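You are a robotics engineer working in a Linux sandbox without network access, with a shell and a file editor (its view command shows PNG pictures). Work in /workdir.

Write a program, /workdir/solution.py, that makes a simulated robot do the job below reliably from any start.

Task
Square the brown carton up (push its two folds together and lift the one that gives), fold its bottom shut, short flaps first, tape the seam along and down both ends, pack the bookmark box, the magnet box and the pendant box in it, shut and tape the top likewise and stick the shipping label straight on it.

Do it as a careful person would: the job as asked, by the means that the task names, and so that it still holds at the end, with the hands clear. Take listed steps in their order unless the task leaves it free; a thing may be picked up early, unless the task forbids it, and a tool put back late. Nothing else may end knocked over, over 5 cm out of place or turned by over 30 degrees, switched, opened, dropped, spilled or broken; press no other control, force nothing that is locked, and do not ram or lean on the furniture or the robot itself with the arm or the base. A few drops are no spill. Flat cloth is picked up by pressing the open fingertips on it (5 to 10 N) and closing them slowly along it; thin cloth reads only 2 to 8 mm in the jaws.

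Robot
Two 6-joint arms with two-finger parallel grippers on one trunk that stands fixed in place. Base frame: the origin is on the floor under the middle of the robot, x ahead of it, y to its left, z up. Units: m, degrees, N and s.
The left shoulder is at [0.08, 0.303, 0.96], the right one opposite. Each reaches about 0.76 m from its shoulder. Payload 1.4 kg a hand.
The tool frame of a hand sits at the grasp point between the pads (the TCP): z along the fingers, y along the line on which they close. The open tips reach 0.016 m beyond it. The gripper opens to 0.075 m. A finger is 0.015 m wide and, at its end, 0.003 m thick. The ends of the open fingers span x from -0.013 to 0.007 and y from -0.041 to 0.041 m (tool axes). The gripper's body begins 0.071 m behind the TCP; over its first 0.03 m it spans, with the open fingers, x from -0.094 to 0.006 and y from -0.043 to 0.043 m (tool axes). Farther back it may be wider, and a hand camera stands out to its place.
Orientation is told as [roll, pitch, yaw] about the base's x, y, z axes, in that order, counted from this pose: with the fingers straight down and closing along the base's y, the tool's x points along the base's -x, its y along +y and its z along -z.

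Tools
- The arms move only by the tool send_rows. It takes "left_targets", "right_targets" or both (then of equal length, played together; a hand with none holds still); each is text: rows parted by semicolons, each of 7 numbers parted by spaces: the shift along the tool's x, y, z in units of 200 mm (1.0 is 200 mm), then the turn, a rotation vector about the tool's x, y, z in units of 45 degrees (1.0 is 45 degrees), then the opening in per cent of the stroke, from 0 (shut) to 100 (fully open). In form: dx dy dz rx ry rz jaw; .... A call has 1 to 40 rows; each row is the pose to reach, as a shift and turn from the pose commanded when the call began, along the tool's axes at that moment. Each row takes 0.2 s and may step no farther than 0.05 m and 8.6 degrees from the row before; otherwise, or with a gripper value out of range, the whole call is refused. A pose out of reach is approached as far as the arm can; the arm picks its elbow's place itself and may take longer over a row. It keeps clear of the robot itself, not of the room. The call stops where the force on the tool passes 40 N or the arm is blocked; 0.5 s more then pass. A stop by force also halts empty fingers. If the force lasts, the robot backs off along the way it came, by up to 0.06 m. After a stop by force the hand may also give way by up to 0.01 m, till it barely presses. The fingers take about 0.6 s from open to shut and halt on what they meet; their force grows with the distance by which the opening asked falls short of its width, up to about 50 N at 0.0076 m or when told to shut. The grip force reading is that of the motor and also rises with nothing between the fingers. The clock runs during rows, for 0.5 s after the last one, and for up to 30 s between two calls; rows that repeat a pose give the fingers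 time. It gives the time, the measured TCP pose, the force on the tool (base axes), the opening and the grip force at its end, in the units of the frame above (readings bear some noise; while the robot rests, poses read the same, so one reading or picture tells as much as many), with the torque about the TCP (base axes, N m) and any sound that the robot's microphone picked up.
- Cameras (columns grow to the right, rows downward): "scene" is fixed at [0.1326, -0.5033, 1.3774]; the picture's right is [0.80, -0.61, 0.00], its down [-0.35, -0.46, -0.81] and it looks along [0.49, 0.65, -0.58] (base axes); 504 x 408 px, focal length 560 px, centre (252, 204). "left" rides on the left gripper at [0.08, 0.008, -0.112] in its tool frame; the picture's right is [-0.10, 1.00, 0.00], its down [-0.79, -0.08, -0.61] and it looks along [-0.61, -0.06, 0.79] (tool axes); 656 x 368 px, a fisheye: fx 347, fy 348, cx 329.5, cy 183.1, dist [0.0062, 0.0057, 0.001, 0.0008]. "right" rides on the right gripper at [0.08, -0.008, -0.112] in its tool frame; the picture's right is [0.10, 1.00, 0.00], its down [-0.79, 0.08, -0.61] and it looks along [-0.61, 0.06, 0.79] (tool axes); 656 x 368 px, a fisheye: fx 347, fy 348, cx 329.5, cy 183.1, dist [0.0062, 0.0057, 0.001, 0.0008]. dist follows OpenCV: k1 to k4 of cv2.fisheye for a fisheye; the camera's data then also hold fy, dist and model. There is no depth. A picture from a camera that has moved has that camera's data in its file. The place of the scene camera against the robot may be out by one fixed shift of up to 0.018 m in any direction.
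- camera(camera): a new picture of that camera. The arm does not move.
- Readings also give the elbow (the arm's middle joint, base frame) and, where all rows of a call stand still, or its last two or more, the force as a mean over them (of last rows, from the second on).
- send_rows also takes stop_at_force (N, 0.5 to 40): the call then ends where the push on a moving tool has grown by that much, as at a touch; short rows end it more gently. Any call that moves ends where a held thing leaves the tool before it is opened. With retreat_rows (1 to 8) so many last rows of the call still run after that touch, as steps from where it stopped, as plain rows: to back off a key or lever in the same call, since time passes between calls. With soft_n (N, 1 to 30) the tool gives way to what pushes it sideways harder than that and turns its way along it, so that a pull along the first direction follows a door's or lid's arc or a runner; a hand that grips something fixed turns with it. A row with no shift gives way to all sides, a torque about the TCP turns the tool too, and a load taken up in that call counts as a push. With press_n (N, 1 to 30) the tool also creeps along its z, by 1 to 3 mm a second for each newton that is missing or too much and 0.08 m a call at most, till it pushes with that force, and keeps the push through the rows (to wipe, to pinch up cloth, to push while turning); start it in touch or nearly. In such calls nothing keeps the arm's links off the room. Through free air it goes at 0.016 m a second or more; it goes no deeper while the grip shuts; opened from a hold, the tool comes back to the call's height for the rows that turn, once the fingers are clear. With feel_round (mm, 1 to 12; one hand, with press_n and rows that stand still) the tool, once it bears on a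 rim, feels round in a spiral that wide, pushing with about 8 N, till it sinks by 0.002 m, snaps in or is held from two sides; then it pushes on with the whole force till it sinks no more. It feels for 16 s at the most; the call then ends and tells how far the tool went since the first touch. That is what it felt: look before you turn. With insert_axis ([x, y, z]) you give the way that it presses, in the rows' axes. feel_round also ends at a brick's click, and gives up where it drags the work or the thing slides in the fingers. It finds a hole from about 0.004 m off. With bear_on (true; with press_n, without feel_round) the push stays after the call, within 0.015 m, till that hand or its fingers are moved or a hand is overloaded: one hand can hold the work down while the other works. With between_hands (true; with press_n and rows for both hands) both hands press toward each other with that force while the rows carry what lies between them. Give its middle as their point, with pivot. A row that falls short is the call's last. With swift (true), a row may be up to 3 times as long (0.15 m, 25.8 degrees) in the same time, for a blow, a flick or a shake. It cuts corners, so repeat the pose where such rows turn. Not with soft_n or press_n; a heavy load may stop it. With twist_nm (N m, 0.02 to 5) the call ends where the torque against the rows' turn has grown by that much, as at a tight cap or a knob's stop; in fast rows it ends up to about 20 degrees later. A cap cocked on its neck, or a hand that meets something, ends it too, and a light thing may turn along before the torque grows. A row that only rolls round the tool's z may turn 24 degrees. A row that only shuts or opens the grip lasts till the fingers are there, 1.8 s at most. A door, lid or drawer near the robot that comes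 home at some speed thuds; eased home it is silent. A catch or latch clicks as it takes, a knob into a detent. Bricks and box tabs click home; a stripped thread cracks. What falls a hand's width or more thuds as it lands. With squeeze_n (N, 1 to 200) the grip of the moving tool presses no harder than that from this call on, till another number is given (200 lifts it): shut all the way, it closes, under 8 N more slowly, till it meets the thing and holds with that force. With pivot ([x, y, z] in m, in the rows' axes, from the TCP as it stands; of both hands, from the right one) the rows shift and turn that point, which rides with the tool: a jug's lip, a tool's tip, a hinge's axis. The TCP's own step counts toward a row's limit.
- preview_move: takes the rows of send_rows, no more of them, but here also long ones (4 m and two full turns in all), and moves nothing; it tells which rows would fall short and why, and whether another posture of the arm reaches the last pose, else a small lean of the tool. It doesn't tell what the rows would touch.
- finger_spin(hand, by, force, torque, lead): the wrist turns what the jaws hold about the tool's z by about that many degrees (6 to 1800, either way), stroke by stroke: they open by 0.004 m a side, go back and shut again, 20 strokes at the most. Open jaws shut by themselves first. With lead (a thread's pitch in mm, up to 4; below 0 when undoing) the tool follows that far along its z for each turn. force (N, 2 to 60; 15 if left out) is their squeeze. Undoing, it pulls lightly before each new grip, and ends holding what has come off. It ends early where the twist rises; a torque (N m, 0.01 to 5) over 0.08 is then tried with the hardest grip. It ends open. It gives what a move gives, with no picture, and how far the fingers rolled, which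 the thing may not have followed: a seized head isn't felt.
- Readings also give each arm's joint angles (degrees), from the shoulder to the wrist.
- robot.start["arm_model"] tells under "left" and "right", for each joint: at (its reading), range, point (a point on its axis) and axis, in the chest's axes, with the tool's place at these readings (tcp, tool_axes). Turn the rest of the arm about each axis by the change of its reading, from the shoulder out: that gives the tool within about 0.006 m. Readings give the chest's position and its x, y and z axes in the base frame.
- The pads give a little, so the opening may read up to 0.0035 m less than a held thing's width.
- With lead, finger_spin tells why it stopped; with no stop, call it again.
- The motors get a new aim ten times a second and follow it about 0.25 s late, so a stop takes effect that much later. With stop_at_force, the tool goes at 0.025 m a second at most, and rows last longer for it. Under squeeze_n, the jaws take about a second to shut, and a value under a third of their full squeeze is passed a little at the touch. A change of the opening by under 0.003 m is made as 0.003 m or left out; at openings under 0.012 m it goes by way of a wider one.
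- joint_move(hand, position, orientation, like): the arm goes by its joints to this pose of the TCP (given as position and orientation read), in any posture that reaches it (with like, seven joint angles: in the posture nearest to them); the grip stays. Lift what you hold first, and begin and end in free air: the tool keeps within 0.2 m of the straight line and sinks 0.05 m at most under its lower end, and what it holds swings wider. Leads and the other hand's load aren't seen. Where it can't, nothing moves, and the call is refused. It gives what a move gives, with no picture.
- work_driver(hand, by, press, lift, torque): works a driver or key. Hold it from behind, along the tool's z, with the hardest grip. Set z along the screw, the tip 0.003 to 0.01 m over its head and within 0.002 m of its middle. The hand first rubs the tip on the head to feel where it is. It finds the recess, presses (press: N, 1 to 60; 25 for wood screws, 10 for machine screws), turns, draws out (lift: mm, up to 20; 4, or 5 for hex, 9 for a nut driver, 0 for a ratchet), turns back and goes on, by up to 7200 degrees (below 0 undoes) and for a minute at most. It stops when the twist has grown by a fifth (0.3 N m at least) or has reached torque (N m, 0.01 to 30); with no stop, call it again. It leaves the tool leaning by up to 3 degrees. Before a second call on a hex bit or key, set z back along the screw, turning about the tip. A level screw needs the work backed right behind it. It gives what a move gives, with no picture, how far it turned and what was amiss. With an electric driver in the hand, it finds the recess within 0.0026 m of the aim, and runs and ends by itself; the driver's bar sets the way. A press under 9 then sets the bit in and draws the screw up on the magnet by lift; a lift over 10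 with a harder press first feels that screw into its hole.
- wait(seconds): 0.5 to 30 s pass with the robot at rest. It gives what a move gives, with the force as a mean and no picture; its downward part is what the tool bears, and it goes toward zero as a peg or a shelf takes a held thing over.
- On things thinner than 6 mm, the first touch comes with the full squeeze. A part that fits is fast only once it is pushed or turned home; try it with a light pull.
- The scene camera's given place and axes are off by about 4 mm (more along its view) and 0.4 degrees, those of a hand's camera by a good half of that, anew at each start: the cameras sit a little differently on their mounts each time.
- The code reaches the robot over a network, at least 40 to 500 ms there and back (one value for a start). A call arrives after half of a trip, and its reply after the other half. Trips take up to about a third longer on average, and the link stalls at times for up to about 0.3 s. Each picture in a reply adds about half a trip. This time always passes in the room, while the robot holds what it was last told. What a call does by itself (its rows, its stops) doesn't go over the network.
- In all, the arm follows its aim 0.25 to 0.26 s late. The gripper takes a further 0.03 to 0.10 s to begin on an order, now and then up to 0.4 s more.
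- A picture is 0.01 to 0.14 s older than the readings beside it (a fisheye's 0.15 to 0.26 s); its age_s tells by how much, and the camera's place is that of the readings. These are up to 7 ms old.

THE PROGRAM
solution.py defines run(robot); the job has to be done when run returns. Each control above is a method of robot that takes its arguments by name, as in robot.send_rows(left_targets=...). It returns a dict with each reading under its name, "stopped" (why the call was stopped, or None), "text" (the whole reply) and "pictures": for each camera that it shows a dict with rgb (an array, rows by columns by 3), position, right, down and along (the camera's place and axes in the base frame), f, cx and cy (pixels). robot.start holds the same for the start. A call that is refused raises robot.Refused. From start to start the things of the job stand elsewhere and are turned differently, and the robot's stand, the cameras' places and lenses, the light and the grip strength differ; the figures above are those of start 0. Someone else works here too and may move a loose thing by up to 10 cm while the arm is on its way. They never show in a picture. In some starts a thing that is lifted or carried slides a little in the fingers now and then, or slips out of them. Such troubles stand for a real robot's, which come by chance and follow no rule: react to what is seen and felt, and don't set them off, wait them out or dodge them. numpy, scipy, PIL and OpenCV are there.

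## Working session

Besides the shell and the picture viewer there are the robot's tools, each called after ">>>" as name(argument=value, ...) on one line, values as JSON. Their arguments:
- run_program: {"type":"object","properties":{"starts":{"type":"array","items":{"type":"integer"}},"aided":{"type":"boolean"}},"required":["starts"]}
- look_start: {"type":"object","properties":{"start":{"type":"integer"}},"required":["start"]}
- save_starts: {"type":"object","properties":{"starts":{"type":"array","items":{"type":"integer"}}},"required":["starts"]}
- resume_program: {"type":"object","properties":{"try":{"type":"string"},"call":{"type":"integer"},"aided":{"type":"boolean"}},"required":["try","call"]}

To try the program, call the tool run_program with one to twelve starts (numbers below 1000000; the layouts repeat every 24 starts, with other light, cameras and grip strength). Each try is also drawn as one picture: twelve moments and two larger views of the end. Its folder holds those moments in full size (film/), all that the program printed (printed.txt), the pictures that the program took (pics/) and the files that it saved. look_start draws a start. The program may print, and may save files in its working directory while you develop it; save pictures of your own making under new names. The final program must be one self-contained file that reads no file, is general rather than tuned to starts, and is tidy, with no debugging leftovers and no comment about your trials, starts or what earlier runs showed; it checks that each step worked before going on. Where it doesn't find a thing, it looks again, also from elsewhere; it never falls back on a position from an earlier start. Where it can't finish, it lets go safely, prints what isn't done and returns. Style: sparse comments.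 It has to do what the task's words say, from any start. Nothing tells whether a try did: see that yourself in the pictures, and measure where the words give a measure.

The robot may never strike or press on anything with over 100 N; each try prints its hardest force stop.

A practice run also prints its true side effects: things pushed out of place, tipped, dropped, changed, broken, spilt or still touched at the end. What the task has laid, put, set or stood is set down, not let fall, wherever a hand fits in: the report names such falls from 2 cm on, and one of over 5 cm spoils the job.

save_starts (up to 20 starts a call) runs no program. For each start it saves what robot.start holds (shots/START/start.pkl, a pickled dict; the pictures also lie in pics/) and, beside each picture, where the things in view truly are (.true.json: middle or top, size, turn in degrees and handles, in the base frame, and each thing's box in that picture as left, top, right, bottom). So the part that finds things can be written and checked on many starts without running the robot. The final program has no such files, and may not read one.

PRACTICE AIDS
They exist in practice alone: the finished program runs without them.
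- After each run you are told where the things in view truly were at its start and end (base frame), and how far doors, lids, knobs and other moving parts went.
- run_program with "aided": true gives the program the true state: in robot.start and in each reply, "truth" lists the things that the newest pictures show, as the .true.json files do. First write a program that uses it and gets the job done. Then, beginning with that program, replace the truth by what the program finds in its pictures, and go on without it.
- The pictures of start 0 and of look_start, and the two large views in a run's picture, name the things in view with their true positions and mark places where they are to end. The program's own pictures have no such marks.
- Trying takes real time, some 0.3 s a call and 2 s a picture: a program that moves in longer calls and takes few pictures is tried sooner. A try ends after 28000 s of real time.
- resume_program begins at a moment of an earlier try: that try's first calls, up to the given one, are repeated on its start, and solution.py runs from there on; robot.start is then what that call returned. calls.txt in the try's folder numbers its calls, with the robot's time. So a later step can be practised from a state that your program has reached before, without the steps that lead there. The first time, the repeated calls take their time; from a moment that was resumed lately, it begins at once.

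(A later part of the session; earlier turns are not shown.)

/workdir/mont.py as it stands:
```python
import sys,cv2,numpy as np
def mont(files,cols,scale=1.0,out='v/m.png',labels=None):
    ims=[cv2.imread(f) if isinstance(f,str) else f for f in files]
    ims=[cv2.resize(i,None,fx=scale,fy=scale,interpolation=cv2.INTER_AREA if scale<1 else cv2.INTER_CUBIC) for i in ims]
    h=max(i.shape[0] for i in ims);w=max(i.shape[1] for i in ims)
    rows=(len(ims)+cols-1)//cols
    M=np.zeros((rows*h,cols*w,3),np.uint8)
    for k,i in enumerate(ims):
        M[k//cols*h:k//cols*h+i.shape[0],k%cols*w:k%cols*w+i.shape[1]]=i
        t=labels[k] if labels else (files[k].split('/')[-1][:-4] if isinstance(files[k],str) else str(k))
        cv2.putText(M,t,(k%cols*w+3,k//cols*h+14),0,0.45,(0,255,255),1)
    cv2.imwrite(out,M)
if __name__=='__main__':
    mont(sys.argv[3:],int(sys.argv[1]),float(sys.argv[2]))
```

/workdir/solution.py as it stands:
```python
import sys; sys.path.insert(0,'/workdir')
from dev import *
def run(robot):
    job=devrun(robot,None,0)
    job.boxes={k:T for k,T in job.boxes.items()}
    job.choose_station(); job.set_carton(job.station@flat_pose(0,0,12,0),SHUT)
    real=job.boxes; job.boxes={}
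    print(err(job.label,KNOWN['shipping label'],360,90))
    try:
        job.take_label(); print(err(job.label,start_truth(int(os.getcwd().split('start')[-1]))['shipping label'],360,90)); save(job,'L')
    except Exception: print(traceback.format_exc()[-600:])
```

```bash
cd /workdir && ls && wc -l src/*.py && cat go.sh && ls runs | tail -20
```

```text
__pycache__
build.py
calib_fit.pkl
crop.py
dev.py
dry.out
dry.py
ed.py
go.sh
jx.py
layouts.pkl
lg.sh
marks.pkl
mont.py
olddev.py
pics
rl.py
runs
sh.sh
shots
sl.sh
solution.py
src
src_ctx10
src_ctx11
src_ctx12
src_ctx7
src_ctx9
start0
t1.py
t10.py
t11.py
t12.py
t13.py
t14.py
t15.py
t16.py
t17.py
t18.py
t19.py
t2.py
t20.py
t21.py
t22.py
t23.py
t3.py
t30.py
t31.py
t32.py
t33.py
t34.py
t35.py
t36.py
t37.py
t38.py
t39.py
t4.py
t40.py
t41.py
t42.py
t43.py
t44.py
t45.py
t46.py
t47.py
t48.py
t49.py
t5.py
t50.py
t51.py
t52.py
t53.py
t54.py
t55.py
t56.py
t57.py
t58.py
t59.py
t5b.py
t6.py
t60.py
t7.py
t8.py
t9.py
tx.py
v
   118 src/a_base.py
    90 src/b_arm.py
    84 src/c_cam.py
   140 src/d_rig.py
   112 src/e_space.py
   138 src/f_fit.py
   226 src/g_things.py
    97 src/h_calib.py
   191 src/i_poses.py
   249 src/j_place.py
   232 src/k_boxes.py
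   203 src/l_gun.py
   472 src/m_job.py
  2352 total
#!/bin/bash
# go.sh [rundir tag [upto]]
cd /workdir
if [ -z "$1" ]; then A=""; else R=$(basename $(ls -d runs/$1_* | head -1)); [ -n "$4" ] && R=$1_start$4; A=",('$R','$2'),${3:-99}"; python3 -c "
import sys; sys.path.insert(0,'/workdir')
from dev import *
print('$R call',pickle.load(open('/workdir/runs/$R/state_$2.pkl','rb'))[0])"; fi
cat > solution.py <<E
import sys; sys.path.insert(0,'/workdir')
from dev import *
def run(robot):
    devrun(robot$A)
E
065_start38
065_start39
066_start34
067_start34
068_start26
068_start27
068_start29
068_start32
068_start34
068_start39
068_start40
068_start41
068_start43
068_start44
068_start45
068_start47
069_start26
069_start27
069_start35
069_start40
```

```bash
cd /workdir && cat src/m_job.py
```

```text
# ---------------------------------------------------------------- the carton

def both(function):
    return {h: function(h) for h in HANDS}


class Job(Gun):
    def choose_station(self):
        """The carton's place for folding, taping and packing."""
        fixed = self.blocks("carton", "gun", *BOXES)
        body = np.array([(x, y, 0.02, 0.001) for x in np.linspace(-HALF_L, HALF_L, 7) for y in np.linspace(-HALF_W, HALF_W, 5)])
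        boxes = [lying(T, BOXES[name][1]) for name, T in self.boxes.items()]

        def score(C):
            deck, there = UPTURNED.height, placed(C, body)
            rooms = [room(h, on_short_flap(C, h, deck, 160, 4), on_long_flap(C, h, deck, 0, off=0.015)) for h in HANDS]
            rooms += [room("left", astride(C, deck + 0.08)), room("right", *packing_way(C, "bookmark", -7))]
            gun = placed(rolling(C, -0.126, 0.05, 80), GUN_BALLS)
            need = min(min(rooms) * 0.002, self.on_table(there), beside(there, fixed) - 0.02, beside(gun, fixed), 0.02)
            return need + 0.3 * min(beside(there, boxes) - 0.03, 0) - 0.02 * norm(C[:2, 3] - (0.43, -0.13))

        spots = [flat_pose(x, y, yaw) for x in np.arange(0.42, 0.5, 0.01) for y in np.arange(-0.16, -0.065, 0.01) for yaw in (-89, -85)]
        self.station, value = first_good(spots, score, 1)
        if value < -0.03:
            raise Failed("there is no place to work on the carton")

    def plan_sliding(self):
        """A pose of the flat carton in which both hands get at its folds, and their poses for sliding it there."""
        C, fixed = self.carton, self.blocks("carton", "gun", *BOXES)

        def score(F):
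            return min(self.slack(h, [before_fold(F, h, z) for z in (0.008, 0.05)], fixed) for h in HANDS)

        def press_for(hand, places):
            options = [on_flat(hand, along, across, pitch) for pitch in (8, 16) for across in (-0.03, -0.07) for along in places]
            return first_good(options, lambda press: self.slack(hand, [blend(C, F, s) @ press for s in (0, 0.5, 1)], fixed), 0.015)[0]

        if score(C) > 0.008:
            return C, {}
        F = first_good([blend(C, self.station @ pose((-0.03, 0.02, 0)), s) for s in (0.25, 0.4, 0.55, 0.7, 0.85, 1)], score, 0.02)[0]
        return F, {"left": press_for("left", (-0.04, 0.0)), "right": press_for("right", (0.19, 0.15))}

    def plan_squaring(self, C):
        """Choose where the raised carton is bent over; returns the room that the squaring takes."""
        fixed, ahead = self.blocks("carton", "gun", *BOXES), self.station @ pose((0, 0.036, 0))
        leaning = np.array([(x, y, z, 0.005) for x, z in ((-0.2, 0.09), (-0.11, 0.01), (0, 0.01)) for y in (-0.12, 0, 0.12)])

        def score(D):
            right = [at_fold(D, "right", *fold_at(86))] + [on_ridge(D, a, 6) for a in (88, 134)]
            return min(self.slack("right", right, fixed), self.slack("left", leaving_fold(D), fixed), beside(placed(D, leaning), fixed),
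                       *[room(h, on_end(D, h, -0.036, HALF_W, 30)) * 0.002 for h in HANDS])

        within = sorted((C @ pose((s, 0, 0)) for s in np.arange(0.05, 0.111, 0.02)), key=lambda D: gap(D, ahead)[0])
        D = self.bending = first_good([blend(D, ahead, s) for s in (0, 0.25, 0.5, 0.75, 1) for D in within], score, 0.012)[0]
        tube = D @ pose((0, -0.036, 0))
        return ([Block(blend(C, D, s), (HALF_L, FLAP_END - 0.005, 0.1)) for s in (0.5, 1)] + [Block(D, (0.13, 0.11, 0.1))]
                + [footprint(C, h, before_fold(C, h, 0.008)) for h in HANDS]
                + [Block(blend(tube, self.station, s), (HALF_L + 0.012, HALF_W + 0.015, 0.1)) for s in (0, 0.25, 0.5, 0.75)])

    def make_room(self):
        for _ in range(4):
            self.choose_station()
            C, (F, presses) = self.carton, self.plan_sliding()
            keep_out = self.plan_squaring(F) + [Block(self.station, (HALF_L + 0.02, HALF_W + 0.025, 0.1))]
            for way in [blend(C, F, s) for s in (0.5, 1) if presses]:
                keep_out += [Block(way @ pose(FLAT_BULK[0]), FLAT_BULK[1])] + [footprint(way, h, way @ presses[h]) for h in HANDS]
            self.rest("left")
            if self.gun_home is None:
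                self.locate_gun(self.gun @ TURNING)
                self.gun_home = self.gun
            self.gun_turned = self.gun_spot(keep_out)
            self.turn_gun(self.gun_turned)
            self.clear_table(keep_out)
            if self.find_flat_again() < 0.02:
                if not presses:
                    return
                self.drag(self.carton, F, presses, 6)
                self.carton = F
                self.find_flat_again()
                print("   slid", gap(C, F), gap(self.carton, F))  # DEBUG
        raise Failed("the flat carton does not come to lie within reach")

    def find_flat_again(self):
        before, found = self.carton, []
        self.bulk, self.form, self.shear = FLAT_BULK, None, 88.0
        for h in HANDS:
            if apart(self.partner(h), arm_balls(h, at_fold(before, h, 0.075, 0.2), 0)) < 0.05:
                self.rest(other(h))
            near = at_fold(self.carton, h, 0.075 + 0.15 * MIRROR[h], 0.12)
            found.append(self.seek(lambda views: find_flat(views[-1:]), "flat carton", h, apply(self.carton, FLAT_BULK[0]),
                                   distances=(0.28, 0.36), near=near))
        self.carton = blend(*found, 0.5)
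        return gap(before, self.carton)[0]

    def feel_table(self, poses):
        """How far above or below these poses each hand meets the table: as measured, and as commanded."""
        rig, found = self.rig, {}
        rig.move(speed=0.06, **{h: up(T, 0.012) for h, T in poses.items()})
        rig.move(speed=0.02, hold=1, **{h: up(T, 0.008) for h, T in poses.items()})
        first = both(lambda h: (rig.at[h][2, 3] - rig.cmd[h][2, 3], rig.force(h)[2]))
        for height in np.arange(0.007, -0.018, -0.0012):
            todo = [h for h in poses if h not in found]
            if not todo:
                return found
            rig.move(hold=1, **{h: up(poses[h], height) for h in todo})
            for h in todo:
                lag, force = np.subtract((rig.at[h][2, 3] - rig.cmd[h][2, 3], rig.force(h)[2]), first[h])
                if lag > 0.0012 and force > 2 or force > 7:
                    found[h] = (rig.at[h][2, 3] - poses[h][2, 3], height)
        raise Failed("the table is not felt")

    def raise_fold(self, hardest, rise):
        """Push the folds together and lift the right one till the end walls stand; tells whether it gave."""
        rig, C, D, flat = self.rig, self.carton, self.bending, self.form is None
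        first = 2 if flat else 90 - self.shear
        for h in HANDS:
            self.travel(h, before_fold(C, h, 0.05, first), jaw=0.0)
        seen = find_flat([rig.look("scene")]) if flat else None
        if seen is not None and gap(seen, C)[0] > 0.025:
            return False
        felt = self.feel_table({h: before_fold(C, h, 0, first) for h in HANDS[:1 + flat]})
        print("   felt", felt, None if seen is None else gap(seen, C))  # DEBUG
        C = C @ pose((-0.011, 0, 0))
        level = {"left": felt["left"][1] + 0.001, "right": felt["right"][0] + 0.0063 + rise if flat else 0.0}
        crease = level["right"]

        def at_folds(F, angle, lifted=0.0, slack=0.0):
            along, height = fold_at(angle)
            return {"left": at_fold(F, "left", FOLD_A, level["left"] + lifted, lifted * 400),
                    "right": at_fold(F, "right", along + slack, level["right"] + height)}

        def clamp(*stages, speed=0.03):
            paths = both(lambda h: [])
            for angle, force, *rest in stages:
                F, lifted = rest or (C, 0)
                along, height = fold_at(angle)
                push, poses = unit(F[:3, 0] * (along + 0.11) + EZ * height) * force, at_folds(F, angle, lifted)
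                for h, load in (("left", push * (1, 1, 0)), ("right", -push)):
                    paths[h].append(pushing(h, poses[h], (load, apply(poses[h], (0.007, 0, 0.016)))))
            stop = rig.move(speed=speed, hold=2, **paths)
            st(rig, str(stages[-1][:2])); rig.look("scene"); print("      ", angles())  # DEBUG
            return stop, norm(apply(rig.at["left"], TIP) - apply(rig.at["right"], TIP))

        for slack in (0.025, 0.023):
            rig.move(speed=0.03, hold=1, **at_folds(C, first, slack=slack))
            level["right"] = crease - (rig.at["right"][2, 3] - rig.cmd["right"][2, 3])
        clamp((first, 0))
        if flat:
            stop, span = clamp((2, 7))
            for force in np.linspace(8, hardest, 5):
                stop = stop or clamp((8, force))[0]
            if not stop:
                stop, shorter = clamp((14, 17), (20, 12), (30, 9), (35, 7), speed=0.05)
            if stop or shorter > span - 0.008:
                clamp((8, 6), (2, 3), speed=0.05)
                rig.move(**both(lambda h: [before_fold(self.carton, h, z) for z in (0.01, 0.05)]))
                self.set_carton(self.carton, TUBE)
                return False
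        clamp(*[stage for stage in ((40, 6), (50, 5), (60, 4), (70, 3), (80, 3), (86, 3)) if stage[0] > first], speed=0.06)
        clamp((86, 1.5, C, 0.012))
        clamp(*[(86, 2.5, blend(C, D, s), 0.012) for s in (0.25, 0.5, 0.75, 1)], speed=0.05)
        rig.move(right=[on_ridge(D, 88, 4), on_ridge(D, 97, 6)], speed=0.04, hold=2)
        rig.move(left=leaving_fold(D))
        self.set_carton(D, TUBE)
        return True

    def bend_over(self, seconds):
        """Bend the walls' creases well past square, so that they spring back to it."""
        rig, C = self.rig, self.carton
        rig.move(right=[on_ridge(C, a, 6) for a in (105, 115, 125, 134)], speed=0.05)
        rig.wait(seconds)
        rig.move(right=[on_ridge(C, a, 3) for a in (125, 115, 105)] + [on_ridge(C, 95, 0), up(on_ridge(C, 92, 0), 0.04)], speed=0.05)

    def square(self):
        for hardest, rise in ((26, 0), (26, 0.0015), (22, -0.001), (26, 0.0025), (28, 0), (26, 0.001)):
            if self.raise_fold(hardest, rise):
                self.bend_over(20)
            if self.form is TUBE:
                self.measure("right", "left")
                if self.shear < 12:
                    return
            if self.shear > 78 and self.find_flat_again() > 0.02:
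                self.make_room()
        raise Failed("the carton does not square up")

    def hinge(self, keys, force, weight):
        """Take the carton between two fingertips and lead them through keys of (frame, across, height, pitch)."""
        rig, (first, last) = self.rig, (keys[0], keys[-1])
        for h in HANDS:
            self.travel(h, on_end(first[0], h, *first[1:], off=0.025), jaw=0.0)
        rig.move(speed=0.04, hold=2, **both(lambda h: [on_end(first[0], h, *first[1:], off=0.002), on_end(first[0], h, *first[1:], force)]))
        if len(keys) > 6: rig.move(speed=0.06, hold=2, **both(lambda h: [on_end(key[0], h, *key[1:], force, 0, weight) for key in keys[1:5]])); rig.look("scene"); report(self); keys = keys[4:]  # DEBUG
        stop = rig.move(speed=0.06, hold=2, **both(lambda h: [on_end(key[0], h, *key[1:], force, 0, weight) for key in keys[1:-1]]))
        rig.move(speed=0.03, hold=1, **both(lambda h: on_end(last[0], h, *last[1:], force / 3)))
        rig.move(speed=0.05, **both(lambda h: [on_end(last[0], h, *last[1:], off=off) for off in (0.003, 0.03)]))
        return stop

    def stand_up(self):
        """Lift the tube off-centre, so that it swings bottom up, and set it on its top flaps."""
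        keys = ((0, HALF_W, 30), (0, 0.13, 30), (0.1, 0.17, 30), (0.3, 0.195, 28), (0.5, 0.2, 25), (1, 0.19, 20), (1, 0.174, 20), (1, 0.168, 20))
        for force in (5, 7, 6, 8):
            start = self.carton @ pose((0, -0.036, 0))
            self.hinge([(blend(start, self.station, s), 0, height, pitch) for s, height, pitch in keys], force, 1.2)
            self.recognise(TALL, TUBE)
            if self.form is TALL:
                return self.settle()
            self.measure(*HANDS)
        raise Failed("the carton does not stand up")

    def settle(self):
        """Measure the carton, and carry it back to its station if it has left it."""
        for _ in range(3):
            found = self.measure(*HANDS)
            off = gap(self.carton, self.station)
            if off[0] < 0.02 and off[1] < 6:
                return found
            height, lift = (0.085, 0.0) if self.form in (OPEN, SHUT, AJAR[SHUT]) else (0.16, 0.01)
            keys = ((self.carton, 0), (self.carton, lift), (self.station, lift), (self.station, 0), (self.station, 0))
            self.hinge([(C, 0, height + z, 20) for C, z in keys], 7, 1.2 if lift else 0)
            self.carton = self.station
        raise Failed("the carton does not stay in its place")

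    def fold_short_flaps(self, deck, seconds):
        """Both together, far past level, so that they spring back to it."""
        rig, C = self.rig, self.carton
        for h in HANDS:
            self.travel(h, on_short_flap(C, h, deck, 0, off=0.025), jaw=0.0)
        rig.move(speed=0.05, **both(lambda h: on_short_flap(C, h, deck, 0, off=0.003)))
        way = [(a, 1.5) for a in range(15, 121, 15)] + [(135, 3), (150, 4), (160, 4)]
        rig.move(speed=0.04, hold=1, **both(lambda h: [on_short_flap(C, h, deck, *key) for key in way]))
        rig.wait(seconds)
        st(rig, "short"); rig.look("scene"); print("      ", angles())  # DEBUG
        rig.move(speed=0.05, **both(lambda h: [on_short_flap(C, h, deck, a) for a in range(150, 40, -15)]
                                    + [up(on_short_flap(C, h, deck, 45, off=0.02), 0.04)]))

    def fold_long_flaps(self, deck):
        """Both together, with no more force than it takes; returns the angle up to which they were under the fingers."""
        rig, C = self.rig, self.carton
        for h in ("right", "left"):
            self.travel(h, up(on_long_flap(C, h, deck, 0, off=0.015), 0.035), jaw=0.0)
        rig.move(speed=0.05, **both(lambda h: [on_long_flap(C, h, deck, 0, off=off) for off in (0.015, 0.002)]))
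        marks = np.arange(-10, 105, 1.0)
        tips = [np.array([apply(on_long_flap(C, h, deck, a), TIP) for a in marks]) for h in HANDS]
        angle, peak, forces = 0.0, 0.0, vec(3, 3)
        for _ in range(26):
            goal = min(angle + (9 if 20 < angle < 50 else 12), 93)
            if rig.move(speed=0.05, hold=1, **{h: on_long_flap(C, h, deck, goal, force) for h, force in zip(HANDS, forces)}):
                break
            each = marks[[np.linalg.norm(way - apply(rig.at[h], TIP), axis=1).argmin() for h, way in zip(HANDS, tips)]]
            rig.look("scene"); print(f"     goal {goal:.0f} F {forces.round(1)}", each, angles())  # DEBUG
            peak, lags = max(peak, forces.mean()), goal - each - 3
            forces = np.clip(forces + 0.2 * lags + 0.12 * lags.mean(), 2, 11)
            if forces.mean() < peak / 2 - 0.5:
                angle = min(angle, 70)
                break
            angle = each.min()
            if angle > 84:
                break
        if angle > 78:
            rig.wait(8)
        back = [a for a in (75, 60, 45, 30, 15) if 35 < a < angle] + [min(angle, 35)]
        rig.move(speed=0.06, **both(lambda h: [on_long_flap(C, h, deck, a) for a in back]
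                                    + [up(on_long_flap(C, h, deck, back[-1], off=0.015), 0.04)]))
        return angle

    def shut(self, form, angle=0.0):
        """Fold the flaps of one face; the short ones are passed over once the long ones stand at an angle."""
        for seconds in (20, 30, 30, 30):
            if angle < 20:
                self.fold_short_flaps(form.height, seconds)
            last = self.fold_long_flaps(form.height)
            angle = max(angle, last)
            self.set_carton(self.carton, AJAR[form])
            if last <= 78:
                self.bulk = ((0, 0, form.half[2] + 0.037), form.half + (0, 0, 0.037))
            self.settle()
            if last > 78:
                return
        raise Failed("the flaps do not fold down")

    def tape_lies(self, found, hand, line, side, need):
        """Whether tape covers a line on the carton; looks more closely if the pictures at hand don't show it."""
        if any(tape_share(view, C, *line) > need for view, C in found):
            return True
        points, views = apply(self.carton, chain(*line[:2], 6)), []
        for _ in range(2):
            views += self.view_from(hand, points.mean(0), (0.24, 0.32), (55, 90) if side[2] else (25, 50),
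                                    avoid=views, show=points, side=side)
            if views and tape_share(views[-1], self.carton, *line) > need:
                return True
        return False

    def tails_lie(self, found):
        return all(self.tape_lies([(view, C)], view.name, tail_line(self.form, view.name), -inward(C, view.name), 0.6)
                   for view, C in found)

    def seam_lies(self, found, deck):
        return self.tape_lies(found, "right", seam_line(deck), EZ, 0.85)

    def seal(self, form):
        for attempt in range(4):
            if attempt or self.form is not form:
                self.tape(form)
            if self.form is form or self.seam_lies(self.settle(), form.height):
                self.set_carton(self.carton, form)
                found = self.settle()
                if self.seam_lies(found, form.height) and self.tails_lie(found):
                    return
            elif attempt % 2:
                self.shut(form, 45)
        raise Failed("the tape does not stay on the seam")

    def turn_over(self):
        """Lift the carton off-centre twice: it swings onto its far side, and from there onto its bottom."""
        S = self.station
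        for _ in range(5):
            C = self.carton
            if self.form is UPTURNED:
                self.hinge([(C, -0.055, 0.115, 25), (C, -0.05, 0.145, 25), (C, -0.04, 0.175, 25), (C, -0.03, 0.192, 25),
                            (S, 0.022, 0.192, 25), (S, 0.03, 0.17, 25), (S, 0.0255, 0.14, 25), (S, 0.0255, 0.129, 25)], 5, 1.2)
            else:
                self.hinge([(C, -0.009, 0.0725, 32), (C, -0.009, 0.1, 32), (C, -0.005, 0.125, 32), (C, 0, 0.145, 30),
                            (S, -0.012, 0.145, 18), (S, -0.006, 0.105, 18), (S, -0.006, 0.093, 18)], 5, 1.2)
            self.recognise(UPTURNED, LYING, OPEN)
            if self.form is OPEN:
                return self.settle()
            self.measure(*HANDS)
        raise Failed("the carton does not turn over")

    def recognise(self, *forms):
        """Tell from its outline and its tape which way up the carton stands at its station."""
        half = np.max([form.half for form in forms], 0) + (0.012, 0.03, 0.005)
        self.carton, self.form, self.bulk = self.station, forms[0], ((0, 0, half[2]), half)
        views = [self.view_carton(h, lambda views: views[-1]) for h in ("right", "left")]
        guesses = []
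        for form in forms:
            fits = [find_carton(view, form, self.station) for view in views]
            merit = sum(share + (tape_share(view, C, *tail_line(form, view.name)) if form in TAILS else 0)
                        + (tape_share(view, C, *seam_line(form.height)) - 0.3 if form is UPTURNED else 0)
                        for view, (C, _, share) in zip(views, fits))
            guesses.append((merit, blend(fits[0][0], fits[1][0], 0.5), form))
        print("   merits", [round(g[0], 2) for g in guesses]); report(self)  # DEBUG
        self.set_carton(*highest(guesses)[1:])

    def label_grasp(self, C):
        """How the left hand can peel the label off and lay it on a carton at C, and with how much room."""
        blocks = self.blocks("label", "carton") + [Block(up(C, SHUT.half[2]), SHUT.half + 0.003)]

        def score(grasp):
            return min(self.slack("left", peeling(self.label, *grasp), blocks, LABEL_JAW), room("left", *laying(C, grasp[0])) * 0.002)

        return first_good([(twist, pitch, roll) for twist in (0, -12, 12, -20, 20, -26, 26, -32, 32, -38) for roll in (0, -8, 8)
                           for pitch in (30, 38)], score, 0.01)

    def take_label(self):
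        """Peel the label off its feeder; returns the poses for laying it."""
        rig = self.rig
        for _ in range(3):
            old = self.label
            self.label = self.seek(lambda views: find_label(views, old[:3, 3]), "label", "left", apply(old, (0, 0, FEEDER_TOP)),
                                   distances=(0.2, 0.26), near=up(peeling(old, *self.label_grasp(self.carton)[0])[2], 0.06))
            grasp, value = self.label_grasp(self.carton)
            if gap(old, self.label)[0] < 0.02 and value > -0.004:
                way = peeling(self.label, *grasp)
                self.travel("left", way[0], jaw=LABEL_JAW)
                rig.move(left=way[1], speed=0.04, hold=2); st(rig, "k1", ["left"]); self.snapshot("left")  # DEBUG
                rig.move(left=way[1:3], speed=0.04, hold=2)
                st(rig, "k2", ["left"]); self.snapshot("left")  # DEBUG
                rig.play({"left": [(way[2], 0.0)] * 7}, squeeze_n=200)
                st(rig, "shut", ["left"]); self.snapshot("left")  # DEBUG
                rig.move(left=way[3:], speed=0.04)
                st(rig, f"label {grasp} {value:.3f}", ["left"]); self.snapshot("left")  # DEBUG
                return laying(self.carton, grasp[0])
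        raise Failed("the label cannot be taken")

    def lay_label(self):
        rig, C, way = self.rig, self.carton, self.take_label()

        def dab(along, across, height, force=0.0):
            point = apply(C, LABEL_PLACE + (along, across, height))
            return pushing("right", tip_at(point, end_axes(C, "right", 25, 8)), (-EZ * force, point))

        self.travel("right", dab(0.14, 0, 0.07), jaw=0.0)
        self.load["left"] = np.array([(x, 0, z, 0.025) for x in (-0.02, 0.02) for z in (0.03, 0.07, 0.1)])
        self.travel("left", way[0])
        self.load["left"] = None
        rig.move(left=way[1:4], speed=0.03, hold=2)
        rig.move(right=[dab(0.03, 0, 0.025), dab(0.03, 0, 0.003), dab(0.03, 0, 0, 5)], speed=0.05, hold=2)
        rig.release("left", 0.008)
        rig.move(left=way[4:], speed=0.04)
        self.rest("left")
        dabs = [dab(0.03, 0, 0.01)]
        for along, across in ((0, 0), (-0.04, 0.02), (-0.04, -0.02), (0, -0.02), (0.042, -0.02), (0.042, 0.02), (0, 0.02)):
            dabs += [dab(along, across, 0.008), dab(along, across, 0, 6), dab(along, across, 0, 6), dab(along, across, 0.008)]
        rig.move(right=dabs + [dab(0.08, 0, 0.06)], speed=0.05)

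    def stick_label(self):
        for _ in range(3):
            places = [self.carton] + [self.station @ flat_pose(0, 0, turn, 0) for turn in (0, 10, -10, 18, -18)]
            place = first_good(places, lambda C: self.label_grasp(C)[1], 0.01)[0]
            if place is not self.carton:
                self.station = place
                self.settle()
            self.rest("right")
            self.measure("left")
            self.lay_label()
            middle, views = apply(self.carton, LABEL_PLACE), []
            for _ in range(2):
                views += self.view_from("right", middle, elevations=(65, 90), avoid=views)
                if views and white_at(views[-1], middle):
                    return
        raise Failed("the label does not stay on the carton")

    def recover(self):
        """Find the thing that has slipped from the fingers."""
        hand, name = self.carried[:2]
        below = self.rig.at[hand][:3, 3] * (1, 1, 0) + EZ * TABLE
        self.load[hand], self.carried = None, None
        self.back_off()
        self.rest(other(hand))
        if name == "gun":
            self.gun = self.hunt(find_gun, "tape gun", below)
        elif not (self.form is OPEN and self.lies_inside(name)):
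            self.boxes[name] = self.hunt(lambda views: find_box(views, name), name + " box", below)

    def attempt(self, step):
        for _ in range(4):
            try:
                return step()
            except Slipped:
                print("  SLIPPED", self.carried and self.carried[1], self.rig.at["right"][:3, 3])  # DEBUG
                self.recover()
        raise Failed("things keep slipping from the fingers")

    def let_go(self):
        self.back_off()
        if self.carried and self.carried[1] == "gun":
            self.put_gun(self.carried[2])
        elif self.carried:
            self.set_down(*self.carried)
        self.rest("right", "left")

    def steps(self):
        yield "finding the things", self.survey
        yield "making room", self.make_room
        yield "squaring the carton up", self.square
        yield "standing it bottom up", self.stand_up
        yield "shutting its bottom", lambda: self.shut(UPTURNED)
        yield "taping its bottom", lambda: self.seal(UPTURNED)
        yield "turning it over", self.turn_over
        for name in BOXES:
            yield f"packing the {name} box", lambda name=name: self.pack(name)
        yield "shutting its top", lambda: (self.settle(), self.shut(SHUT))
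        yield "taping its top", lambda: self.seal(SHUT)
        yield "putting the tape gun back", lambda: self.turn_gun(self.gun_home)
        yield "sticking the label on", self.stick_label
        yield "clearing the hands", lambda: self.rest("right", "left")


def run(robot):
    job = Job(robot)
    steps = list(job.steps())
    try:
        while steps:
            job.attempt(steps[0][1])
            steps.pop(0)
    except Exception as reason:
        print(f"Stopped: {reason}. Not done: {', '.join(name for name, _ in steps)}.")
        try:
            job.let_go()
        except Exception as reason:
            print(f"The hands are not clear: {reason}.")
```

```bash
cd /workdir && cat src/i_poses.py; cat runs/069_start26/log.txt | tail -20; ls runs/069_start26 runs/069_start26/pics | tail -30
```

```text
# ---------------------------------------------------------------- hand poses
# A carton frame lies on the table; its x runs along the seam to the robot's right, its y away from the robot.

TIP = vec(-0.003, 0, 0.016)
FOLD_TILT = {"left": 30, "right": 24}
FOLD_CORNER = {"left": 0.0028, "right": 0.0023}
FLOOR = 0.011


def up(T, height):
    return shifted(T, EZ * height)


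def tip_at(point, R, spot=TIP):
    return pose(point - R @ spot, R)


def inward(C, hand):
    return -MIRROR[hand] * C[:3, 0]


def end_axes(C, hand, tilt, pitch, skew=0.0):
    """Shut fingers at the hand's end of the carton, tilted away from it and pitched toward the robot."""
    upright = aim(inward(C, hand) * sin(tilt) - EZ * cos(tilt), -C[:3, 1])
    return rot(EZ, -MIRROR[hand] * skew) @ rot(C[:3, 0], pitch) @ upright


def at_fold(C, hand, along, height, extra_tilt=0.0):
    R = end_axes(C, hand, FOLD_TILT[hand] + extra_tilt, 20, 12)
    corner = (0.007, 0.003 * np.sign(R[:, 1] @ inward(C, hand)), 0.016)
    return tip_at(apply(C, (along, 0, height + FOLD_CORNER[hand])), R, corner)


def fold_at(angle):
    """Where the right fold stands, along and over the flat carton, with the end walls at this angle."""
    return 0.11 + 0.15 * cos(angle), 0.15 * (sin(angle) - sin(2))


def before_fold(C, hand, height, angle=2):
    along, raised = (FOLD_A - 0.011, 0) if hand == "left" else vec(0.016, 0) + fold_at(angle)
    return at_fold(C, hand, along, raised + height)


def on_flat(hand, along, across, pitch):
    """The shut fingers on top of the flat carton, in its frame."""
    return tip_at((along, across, np.interp(along, (FOLD_A, 0.04), (0.0068, 0.0122)) + 0.002), end_axes(np.eye(4), hand, 35, pitch))


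def leaving_fold(C):
    return [at_fold(C, "left", along, height, 5) for along, height in ((-0.135, 0.04), (-0.17, 0.1), (-0.26, 0.16))]


def on_ridge(C, angle, force):
    """The right fingers on the raised fold while the end walls stand at this angle."""
    point = apply(C, (0.1145 + 0.15 * cos(angle), 0, 0.007 + 0.15 * sin(angle)))
    slant = max(0, 115 - angle)
    push = -(EZ * cos(slant) + C[:3, 0] * sin(slant)) * force
    return pushing("right", tip_at(point, end_axes(C, "right", -40, 28), (-0.003, 0, 0.003)), (push, point))


def on_end(C, hand, across, height, pitch, force=0.0, off=0.0, weight=0.0):
    """One fingertip on an end wall; two of them make a hinge."""
    R, n = end_axes(C, hand, 37, pitch, 3), inward(C, hand)
    point = apply(C, (0, across, height)) - n * (HALF_L + off)
    T = tip_at(point, R, TIP + (0, 0.003 * np.sign(R[:, 1] @ n), 0))
    return pushing(hand, T, (n * force + EZ * weight / 2, point))


FINGER_RIDGES = np.vstack([chain((x, s * 0.003, 0.016), (back, s * 0.0143, -0.025), 21) - TIP
                           for x, back in ((0.006, 0.008), (-0.012, -0.05)) for s in (-1, 1)])


def on_flap(hand, hinge, inside, angle, radius, R, force=0.0, off=0.0):
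    """The fingers against the outside of a flap that has turned inward by this angle."""
    outside, outward = EZ * sin(angle) - inside * cos(angle), inside * sin(angle) + EZ * cos(angle)
    ridges = FINGER_RIDGES @ R.T
    deepest = (ridges[ridges @ outward < 0.075 - radius] @ outside).min()
    point = hinge + outward * radius + outside * (0.0035 + off)
    return pushing(hand, tip_at(point - outside * deepest, R), (-outside * force, point))


def on_short_flap(C, hand, deck, angle, force=0.0, off=0.0):
    n = inward(C, hand)
    R = end_axes(C, hand, np.interp(angle, (0, 60, 110, 140), (30, 25, 14, 3)), 20)
    return on_flap(hand, apply(C, (0, -0.012, deck - 0.0065)) - n * 0.11, n, angle, 0.057, R, force, off)


def on_long_flap(C, hand, deck, angle, force=0.0, off=0.0):
    """The left hand pushes the near flap, the right hand hooks the far one."""
    s = MIRROR[hand]
    R = end_axes(C, hand, 36, np.interp(angle, (0, 70), (33, 20)))
    hinge = apply(C, (s * np.interp(angle, (30, 80), (0, 0.012)), s * 0.075, deck - 0.0022))
    return on_flap(hand, hinge, -s * C[:3, 1], angle, 0.057, R, force, off)


def astride(C, height, force=0.0, along=-0.07):
    """The open left fingers on both long flaps."""
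    point = apply(C, (along, 0, height))
    return pushing("left", tip_at(point, aim(C[:3, 0] - EZ, -C[:3, 0]), (0.007, 0, 0.016)), (-EZ * force, point))


def steadying(C, height, style, force=0.0):
    """The shut left fingers on the top, out of the gun's way."""
    along, across, bearing, slope, roll = style
    ahead, point = C[:3, 0] * cos(bearing) - C[:3, 1] * sin(bearing), apply(C, (along, across, height))
    R = aim(ahead * cos(slope) - EZ * sin(slope), -ahead) @ rot(EZ, roll)
    return pushing("left", tip_at(point, R), (-EZ * force, point))


# The gun's frame lies on the table under it. It is turned with one grasp and worked with the other.
GUN_WEIGHT, GUN_MASS, ROLLER = 4.7, vec(0.025, -0.005, 0.026), vec(0.1415, -0.0505, 0.029)
TURNING = pose((-0.058, -0.018, 0.024), aim(EX * sin(25) - EZ * cos(25), -EX))
WORKING = pose((-0.046, -0.018, 0.024), aim(-EZ, EX))
GUN_GRASPS = [TURNING, WORKING] + [pose((-0.058, -0.018, 0.024), aim(EX * sin(a) - EZ * cos(a), -EX)) for a in (0, 40)]
GUN_BALLS = np.vstack([chain((-0.145, -0.018, 0.029, 0.017), (-0.02, -0.018, 0.029, 0.017), 6),
                       [(0.037 + 0.03 * cos(a), 0.0075 + 0.03 * sin(a), 0.029, 0.029) for a in range(0, 360, 45)],
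                       [(0.095, -0.035, 0.029, 0.029), (*ROLLER, 0.024)]])


def bearing_gun(G, grasp, *loads):
    return pushing("right", G @ grasp, (EZ * GUN_WEIGHT, apply(G, GUN_MASS)), *loads)


def rolling(C, along, height, lean):
    """The gun with its roller's axle at this place over the seam, its handle leaning to the left."""
    u = C[:3, 0]
    x, y = u * sin(lean) - EZ * cos(lean), u * cos(lean) + EZ * sin(lean)
    return tip_at(apply(C, (along, 0, height)), np.column_stack([x, y, np.cross(x, y)]), ROLLER)


def taping(C, along, height, lean, force=0.0, bearing=90.0):
    """The right hand's pose for it; bearing tells from where the roller presses: 0 right, 90 above, 180 left."""
    G = rolling(C, along, height, lean)
    return bearing_gun(G, WORKING, (-(C[:3, 0] * cos(bearing) + EZ * sin(bearing)) * force, apply(G, ROLLER)))


def box_balls(name):
    size = BOXES[name][1]
    r = size[2] / 2
    xs, ys = [np.linspace(-1, 1, math.ceil(s / r / 2) + 1) * (s / 2 - 0.7 * r) for s in size[:2]]
    return np.array([(x, y, r, r) for x in xs for y in ys])


def box_grasp(name, turn, lean, offset=0.0):
    """The hand in a box's frame; it leans toward its camera's side and grips that much off the middle."""
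    tips = 0.008 if name == "bookmark" else 0.012
    height = tips + 0.016 * cos(lean) + max(0.008 * sin(lean), -0.013 * sin(lean))
    return flat_pose(0, 0, turn, 0) @ pose((offset, 0, height), aim(-EZ * cos(lean) - EX * sin(lean), EX))


def pressing(point, bearing, tilt, side):
    """Shut fingers with the long edge of their tip on a level face."""
    ahead = vec(cos(bearing), sin(bearing), 0)
    return tip_at(point, aim(ahead * sin(tilt) - EZ * cos(tilt), side * np.cross(EZ, ahead)))


PACKING_OFFSET = 0.016
# Across the carton, the level set on, and the hand's tilt toward the robot, which lifts the wrist over the far flap.
SEATS = {"bookmark": (0.041, FLOOR, 18), "magnet": (-0.023, FLOOR, 0), "pendant": (-0.016, FLOOR + 0.032, 0)}


def packing_way(C, name, lean):
    """Poses of the right hand from above the flaps down to the box's seat; the heel goes in before the camera."""
    across, floor, tilt = SEATS[name]
    held = box_grasp(name, 0, lean, PACKING_OFFSET)
    reach = BOXES[name][1] / 2
    height = floor + held[2, 3] * cos(tilt) + reach[1] * sin(tilt) + reach[0] * abs(sin(lean + 7))
    height = max(height, 0.047 - 0.1 * sin(tilt))
    keys = ((0.03, 0.005, 0.235, 18), (0.03, 0.003, 0.17, 8), (0.03, 0, 0.115, tilt / 2), (0.014, across * 0.8, 0.09, tilt),
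            (0.014, across, max(0.072, height + 0.008), tilt), (PACKING_OFFSET, across, height, tilt))
    return [C @ pose((a, b, z), rot(EX, t) @ box_grasp(name, 0, -7)[:3, :3]) for a, b, z, t in keys]


LABEL_PLACE, LABEL_JAW = vec(0, -0.029, SHUT.height), 0.036


def label_axes(twist, pitch, roll=0.0):
    return rot(EZ, twist) @ aim(EX * cos(pitch) - EZ * sin(pitch), -EY) @ rot(EZ, roll)


def peeling(label, twist, pitch, roll):
    """The left hand's poses: before the label's free end, on it, and on the way out and up."""
    keys = ((0.047, 0.012), (0.03, 0), (0, 0), (0.032, 0.005), (0.06, 0.052), (0.06, 0.124))
    return [label @ tip_at((0.015 - LABEL_HALF[0] - out, 0, FEEDER_TOP + height),
                           label_axes(twist, pitch, roll * (0.3 + out / 0.08)), (0, 0, 0.016)) for out, height in keys]


def laying(C, twist):
    """Its poses as it lays the label on the near flap, and as it leaves."""
    keys = ((-0.045, 0.11), (-0.043, 0.067), (-0.05, 0.042), (-0.057, 0.015), (-0.09, 0.022), (-0.14, 0.07))
    return [C @ pose(LABEL_PLACE + (along, 0, height), label_axes(twist, 20)) for along, height in keys]
-- 0 finding the things 14:47:54
  calib [0.8, 0.6, 1.1, 0.5, 1.0, 0.5, 0.6, 1.1, 0.8, 0.9, 0.5, 0.6, 0.7, 0.5, 0.7, 0.6, 0.9, 0.5, 0.7, 0.3]
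  calib [0.8, 0.6, 1.1, 0.6, 0.6, 1.0, 0.5, 0.6, 1.0, 0.9, 0.8, 0.5, 0.6, 0.7, 0.4, 0.7, 0.6, 0.9, 0.5, 0.7, 0.4]
  calib [0.8, 0.6, 1.1, 0.6, 0.6, 1.0, 0.5, 0.6, 1.0, 0.9, 0.8, 0.5, 0.6, 0.7, 0.5, 0.7, 0.6, 0.9, 0.5, 0.7, 0.3]
      box bookmark 3 0.59 [ 3. -6.  5.] 0.99
      box magnet 3 0.50 [ 6.  25.5 12. ] 0.98
      box pendant 3 0.56 [28.5  1.5 13. ] 0.81
   flat -10 -14 -1.8 lW=2 | b 3 -20 -2.6 | m 1 -16 -2.3 | p -4 -20 -3.8 | gun (500 -469 -4)
   cpu 27
== 0 done at call 64, 84 s
-1 -27 -2.7
[#69 119s] k1 | l p=[0.552 0.103 0.825] e=[ 0. -1.  2.] F=[-1.8  0.1  0.2] o=35.9
[#72 122s] k2 | l p=[0.582 0.097 0.826] e=[ 1. -0.  3.] F=[-1.1  0.1  2.5] o=35.9
[#75 126s] shut | l p=[0.581 0.097 0.824] e=[ 0. -0.  1.] F=[-1.  -1.1  1.4] o=0.0
[#78 132s] label (0, 30, 0) 0.034 | l p=[0.523 0.111 0.947] e=[ 0. -0.  0.] F=[-0.9  0.  -1.6] o=0.0
-13 -23 -2.1
== L done at call 80, 133 s
048_right.json
048_right.png
051_right.json
051_right.png
055_right.json
055_right.png
059_right.json
059_right.png
062_right.json
062_right.png
066_right.json
066_right.png
069_right.json
069_right.png
073_right.json
073_right.png
076_scene.json
076_scene.png
077_scene.json
077_scene.png
081_left.json
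081_left.png
086_left.json
086_left.png
089_left.json
089_left.png
093_left.json
093_left.png
096_left.json
096_left.png
```

```bash
cd /workdir && for s in 26 40 27 35; do ls runs/069_start$s/pics/*left.png | tail -4 | tr '\n' ' '; echo; tail -7 runs/069_start$s/log.txt | cut -c1-120; done; python3 mont.py 4 0.6 $(ls runs/069_start26/pics/*left.png | tail -4) $(ls runs/069_start40/pics/*left.png | tail -4) $(ls runs/069_start27/pics/*left.png | tail -4) $(ls runs/069_start35/pics/*left.png | tail -4)
```

```text
runs/069_start26/pics/086_left.png runs/069_start26/pics/089_left.png runs/069_start26/pics/093_left.png runs/069_start26/pics/096_left.png 
-1 -27 -2.7
[#69 119s] k1 | l p=[0.552 0.103 0.825] e=[ 0. -1.  2.] F=[-1.8  0.1  0.2] o=35.9
[#72 122s] k2 | l p=[0.582 0.097 0.826] e=[ 1. -0.  3.] F=[-1.1  0.1  2.5] o=35.9
[#75 126s] shut | l p=[0.581 0.097 0.824] e=[ 0. -0.  1.] F=[-1.  -1.1  1.4] o=0.0
[#78 132s] label (0, 30, 0) 0.034 | l p=[0.523 0.111 0.947] e=[ 0. -0.  0.] F=[-0.9  0.  -1.6] o=0.0
-13 -23 -2.1
== L done at call 80, 133 s
runs/069_start40/pics/085_left.png runs/069_start40/pics/088_left.png runs/069_start40/pics/092_left.png runs/069_start40/pics/095_left.png 
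-8 16 0.6
[#69 120s] k1 | l p=[0.561 0.169 0.825] e=[1. 0. 2.] F=[-1.1 -0.3  0.6] o=36.0
[#72 124s] k2 | l p=[0.59  0.161 0.827] e=[ 1. -2.  4.] F=[-1.6  0.5  0.6] o=36.0
[#75 128s] shut | l p=[0.593 0.16  0.833] e=[ 4. -3. 10.] F=[-1.4  0.4  2.4] o=0.0
[#78 134s] label (0, 30, 0) 0.049 | l p=[0.532 0.175 0.946] e=[ 1. -0. -1.] F=[ 0.  -0.3 -1.3] o=0.0
-13 19 0.9
== L done at call 80, 135 s
runs/069_start27/pics/090_left.png runs/069_start27/pics/093_left.png runs/069_start27/pics/097_left.png runs/069_start27/pics/100_left.png 
-9 -2 -0.0
[#69 134s] k1 | l p=[0.479 0.033 0.823] e=[0. 1. 0.] F=[-1.5  0.3  1.5] o=36.1
[#72 138s] k2 | l p=[0.502 0.051 0.824] e=[-1.  1.  1.] F=[-1.   0.1  0.8] o=36.1
[#75 142s] shut | l p=[0.506 0.049 0.833] e=[ 3.  0. 10.] F=[-0.8  0.7  2.4] o=0.2
[#78 149s] label (-38, 30, 0) 0.011 | l p=[0.453 0.014 0.945] e=[-1. -0. -2.] F=[ 0.1  0.  -1.6] o=0.2
-11 -4 -0.1
== L done at call 80, 150 s
runs/069_start35/pics/089_left.png runs/069_start35/pics/092_left.png runs/069_start35/pics/096_left.png runs/069_start35/pics/099_left.png 
-12 -1 -0.6
[#69 135s] k1 | l p=[0.488 0.16  0.823] e=[-1.  1.  0.] F=[-0.4 -0.7  2. ] o=36.0
[#72 139s] k2 | l p=[0.519 0.16  0.825] e=[1. 1. 2.] F=[-1.8  0.9  1.5] o=36.0
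[#75 143s] shut | l p=[0.524 0.158 0.834] e=[ 6. -1. 11.] F=[-1.9 -0.1  3.8] o=0.2
[#78 150s] label (0, 30, 0) 0.035 | l p=[0.458 0.16  0.947] e=[-1. -0.  0.] F=[-0.1  0.4 -1.2] o=0.2
-11 -1 -0.2
== L done at call 80, 152 s
```

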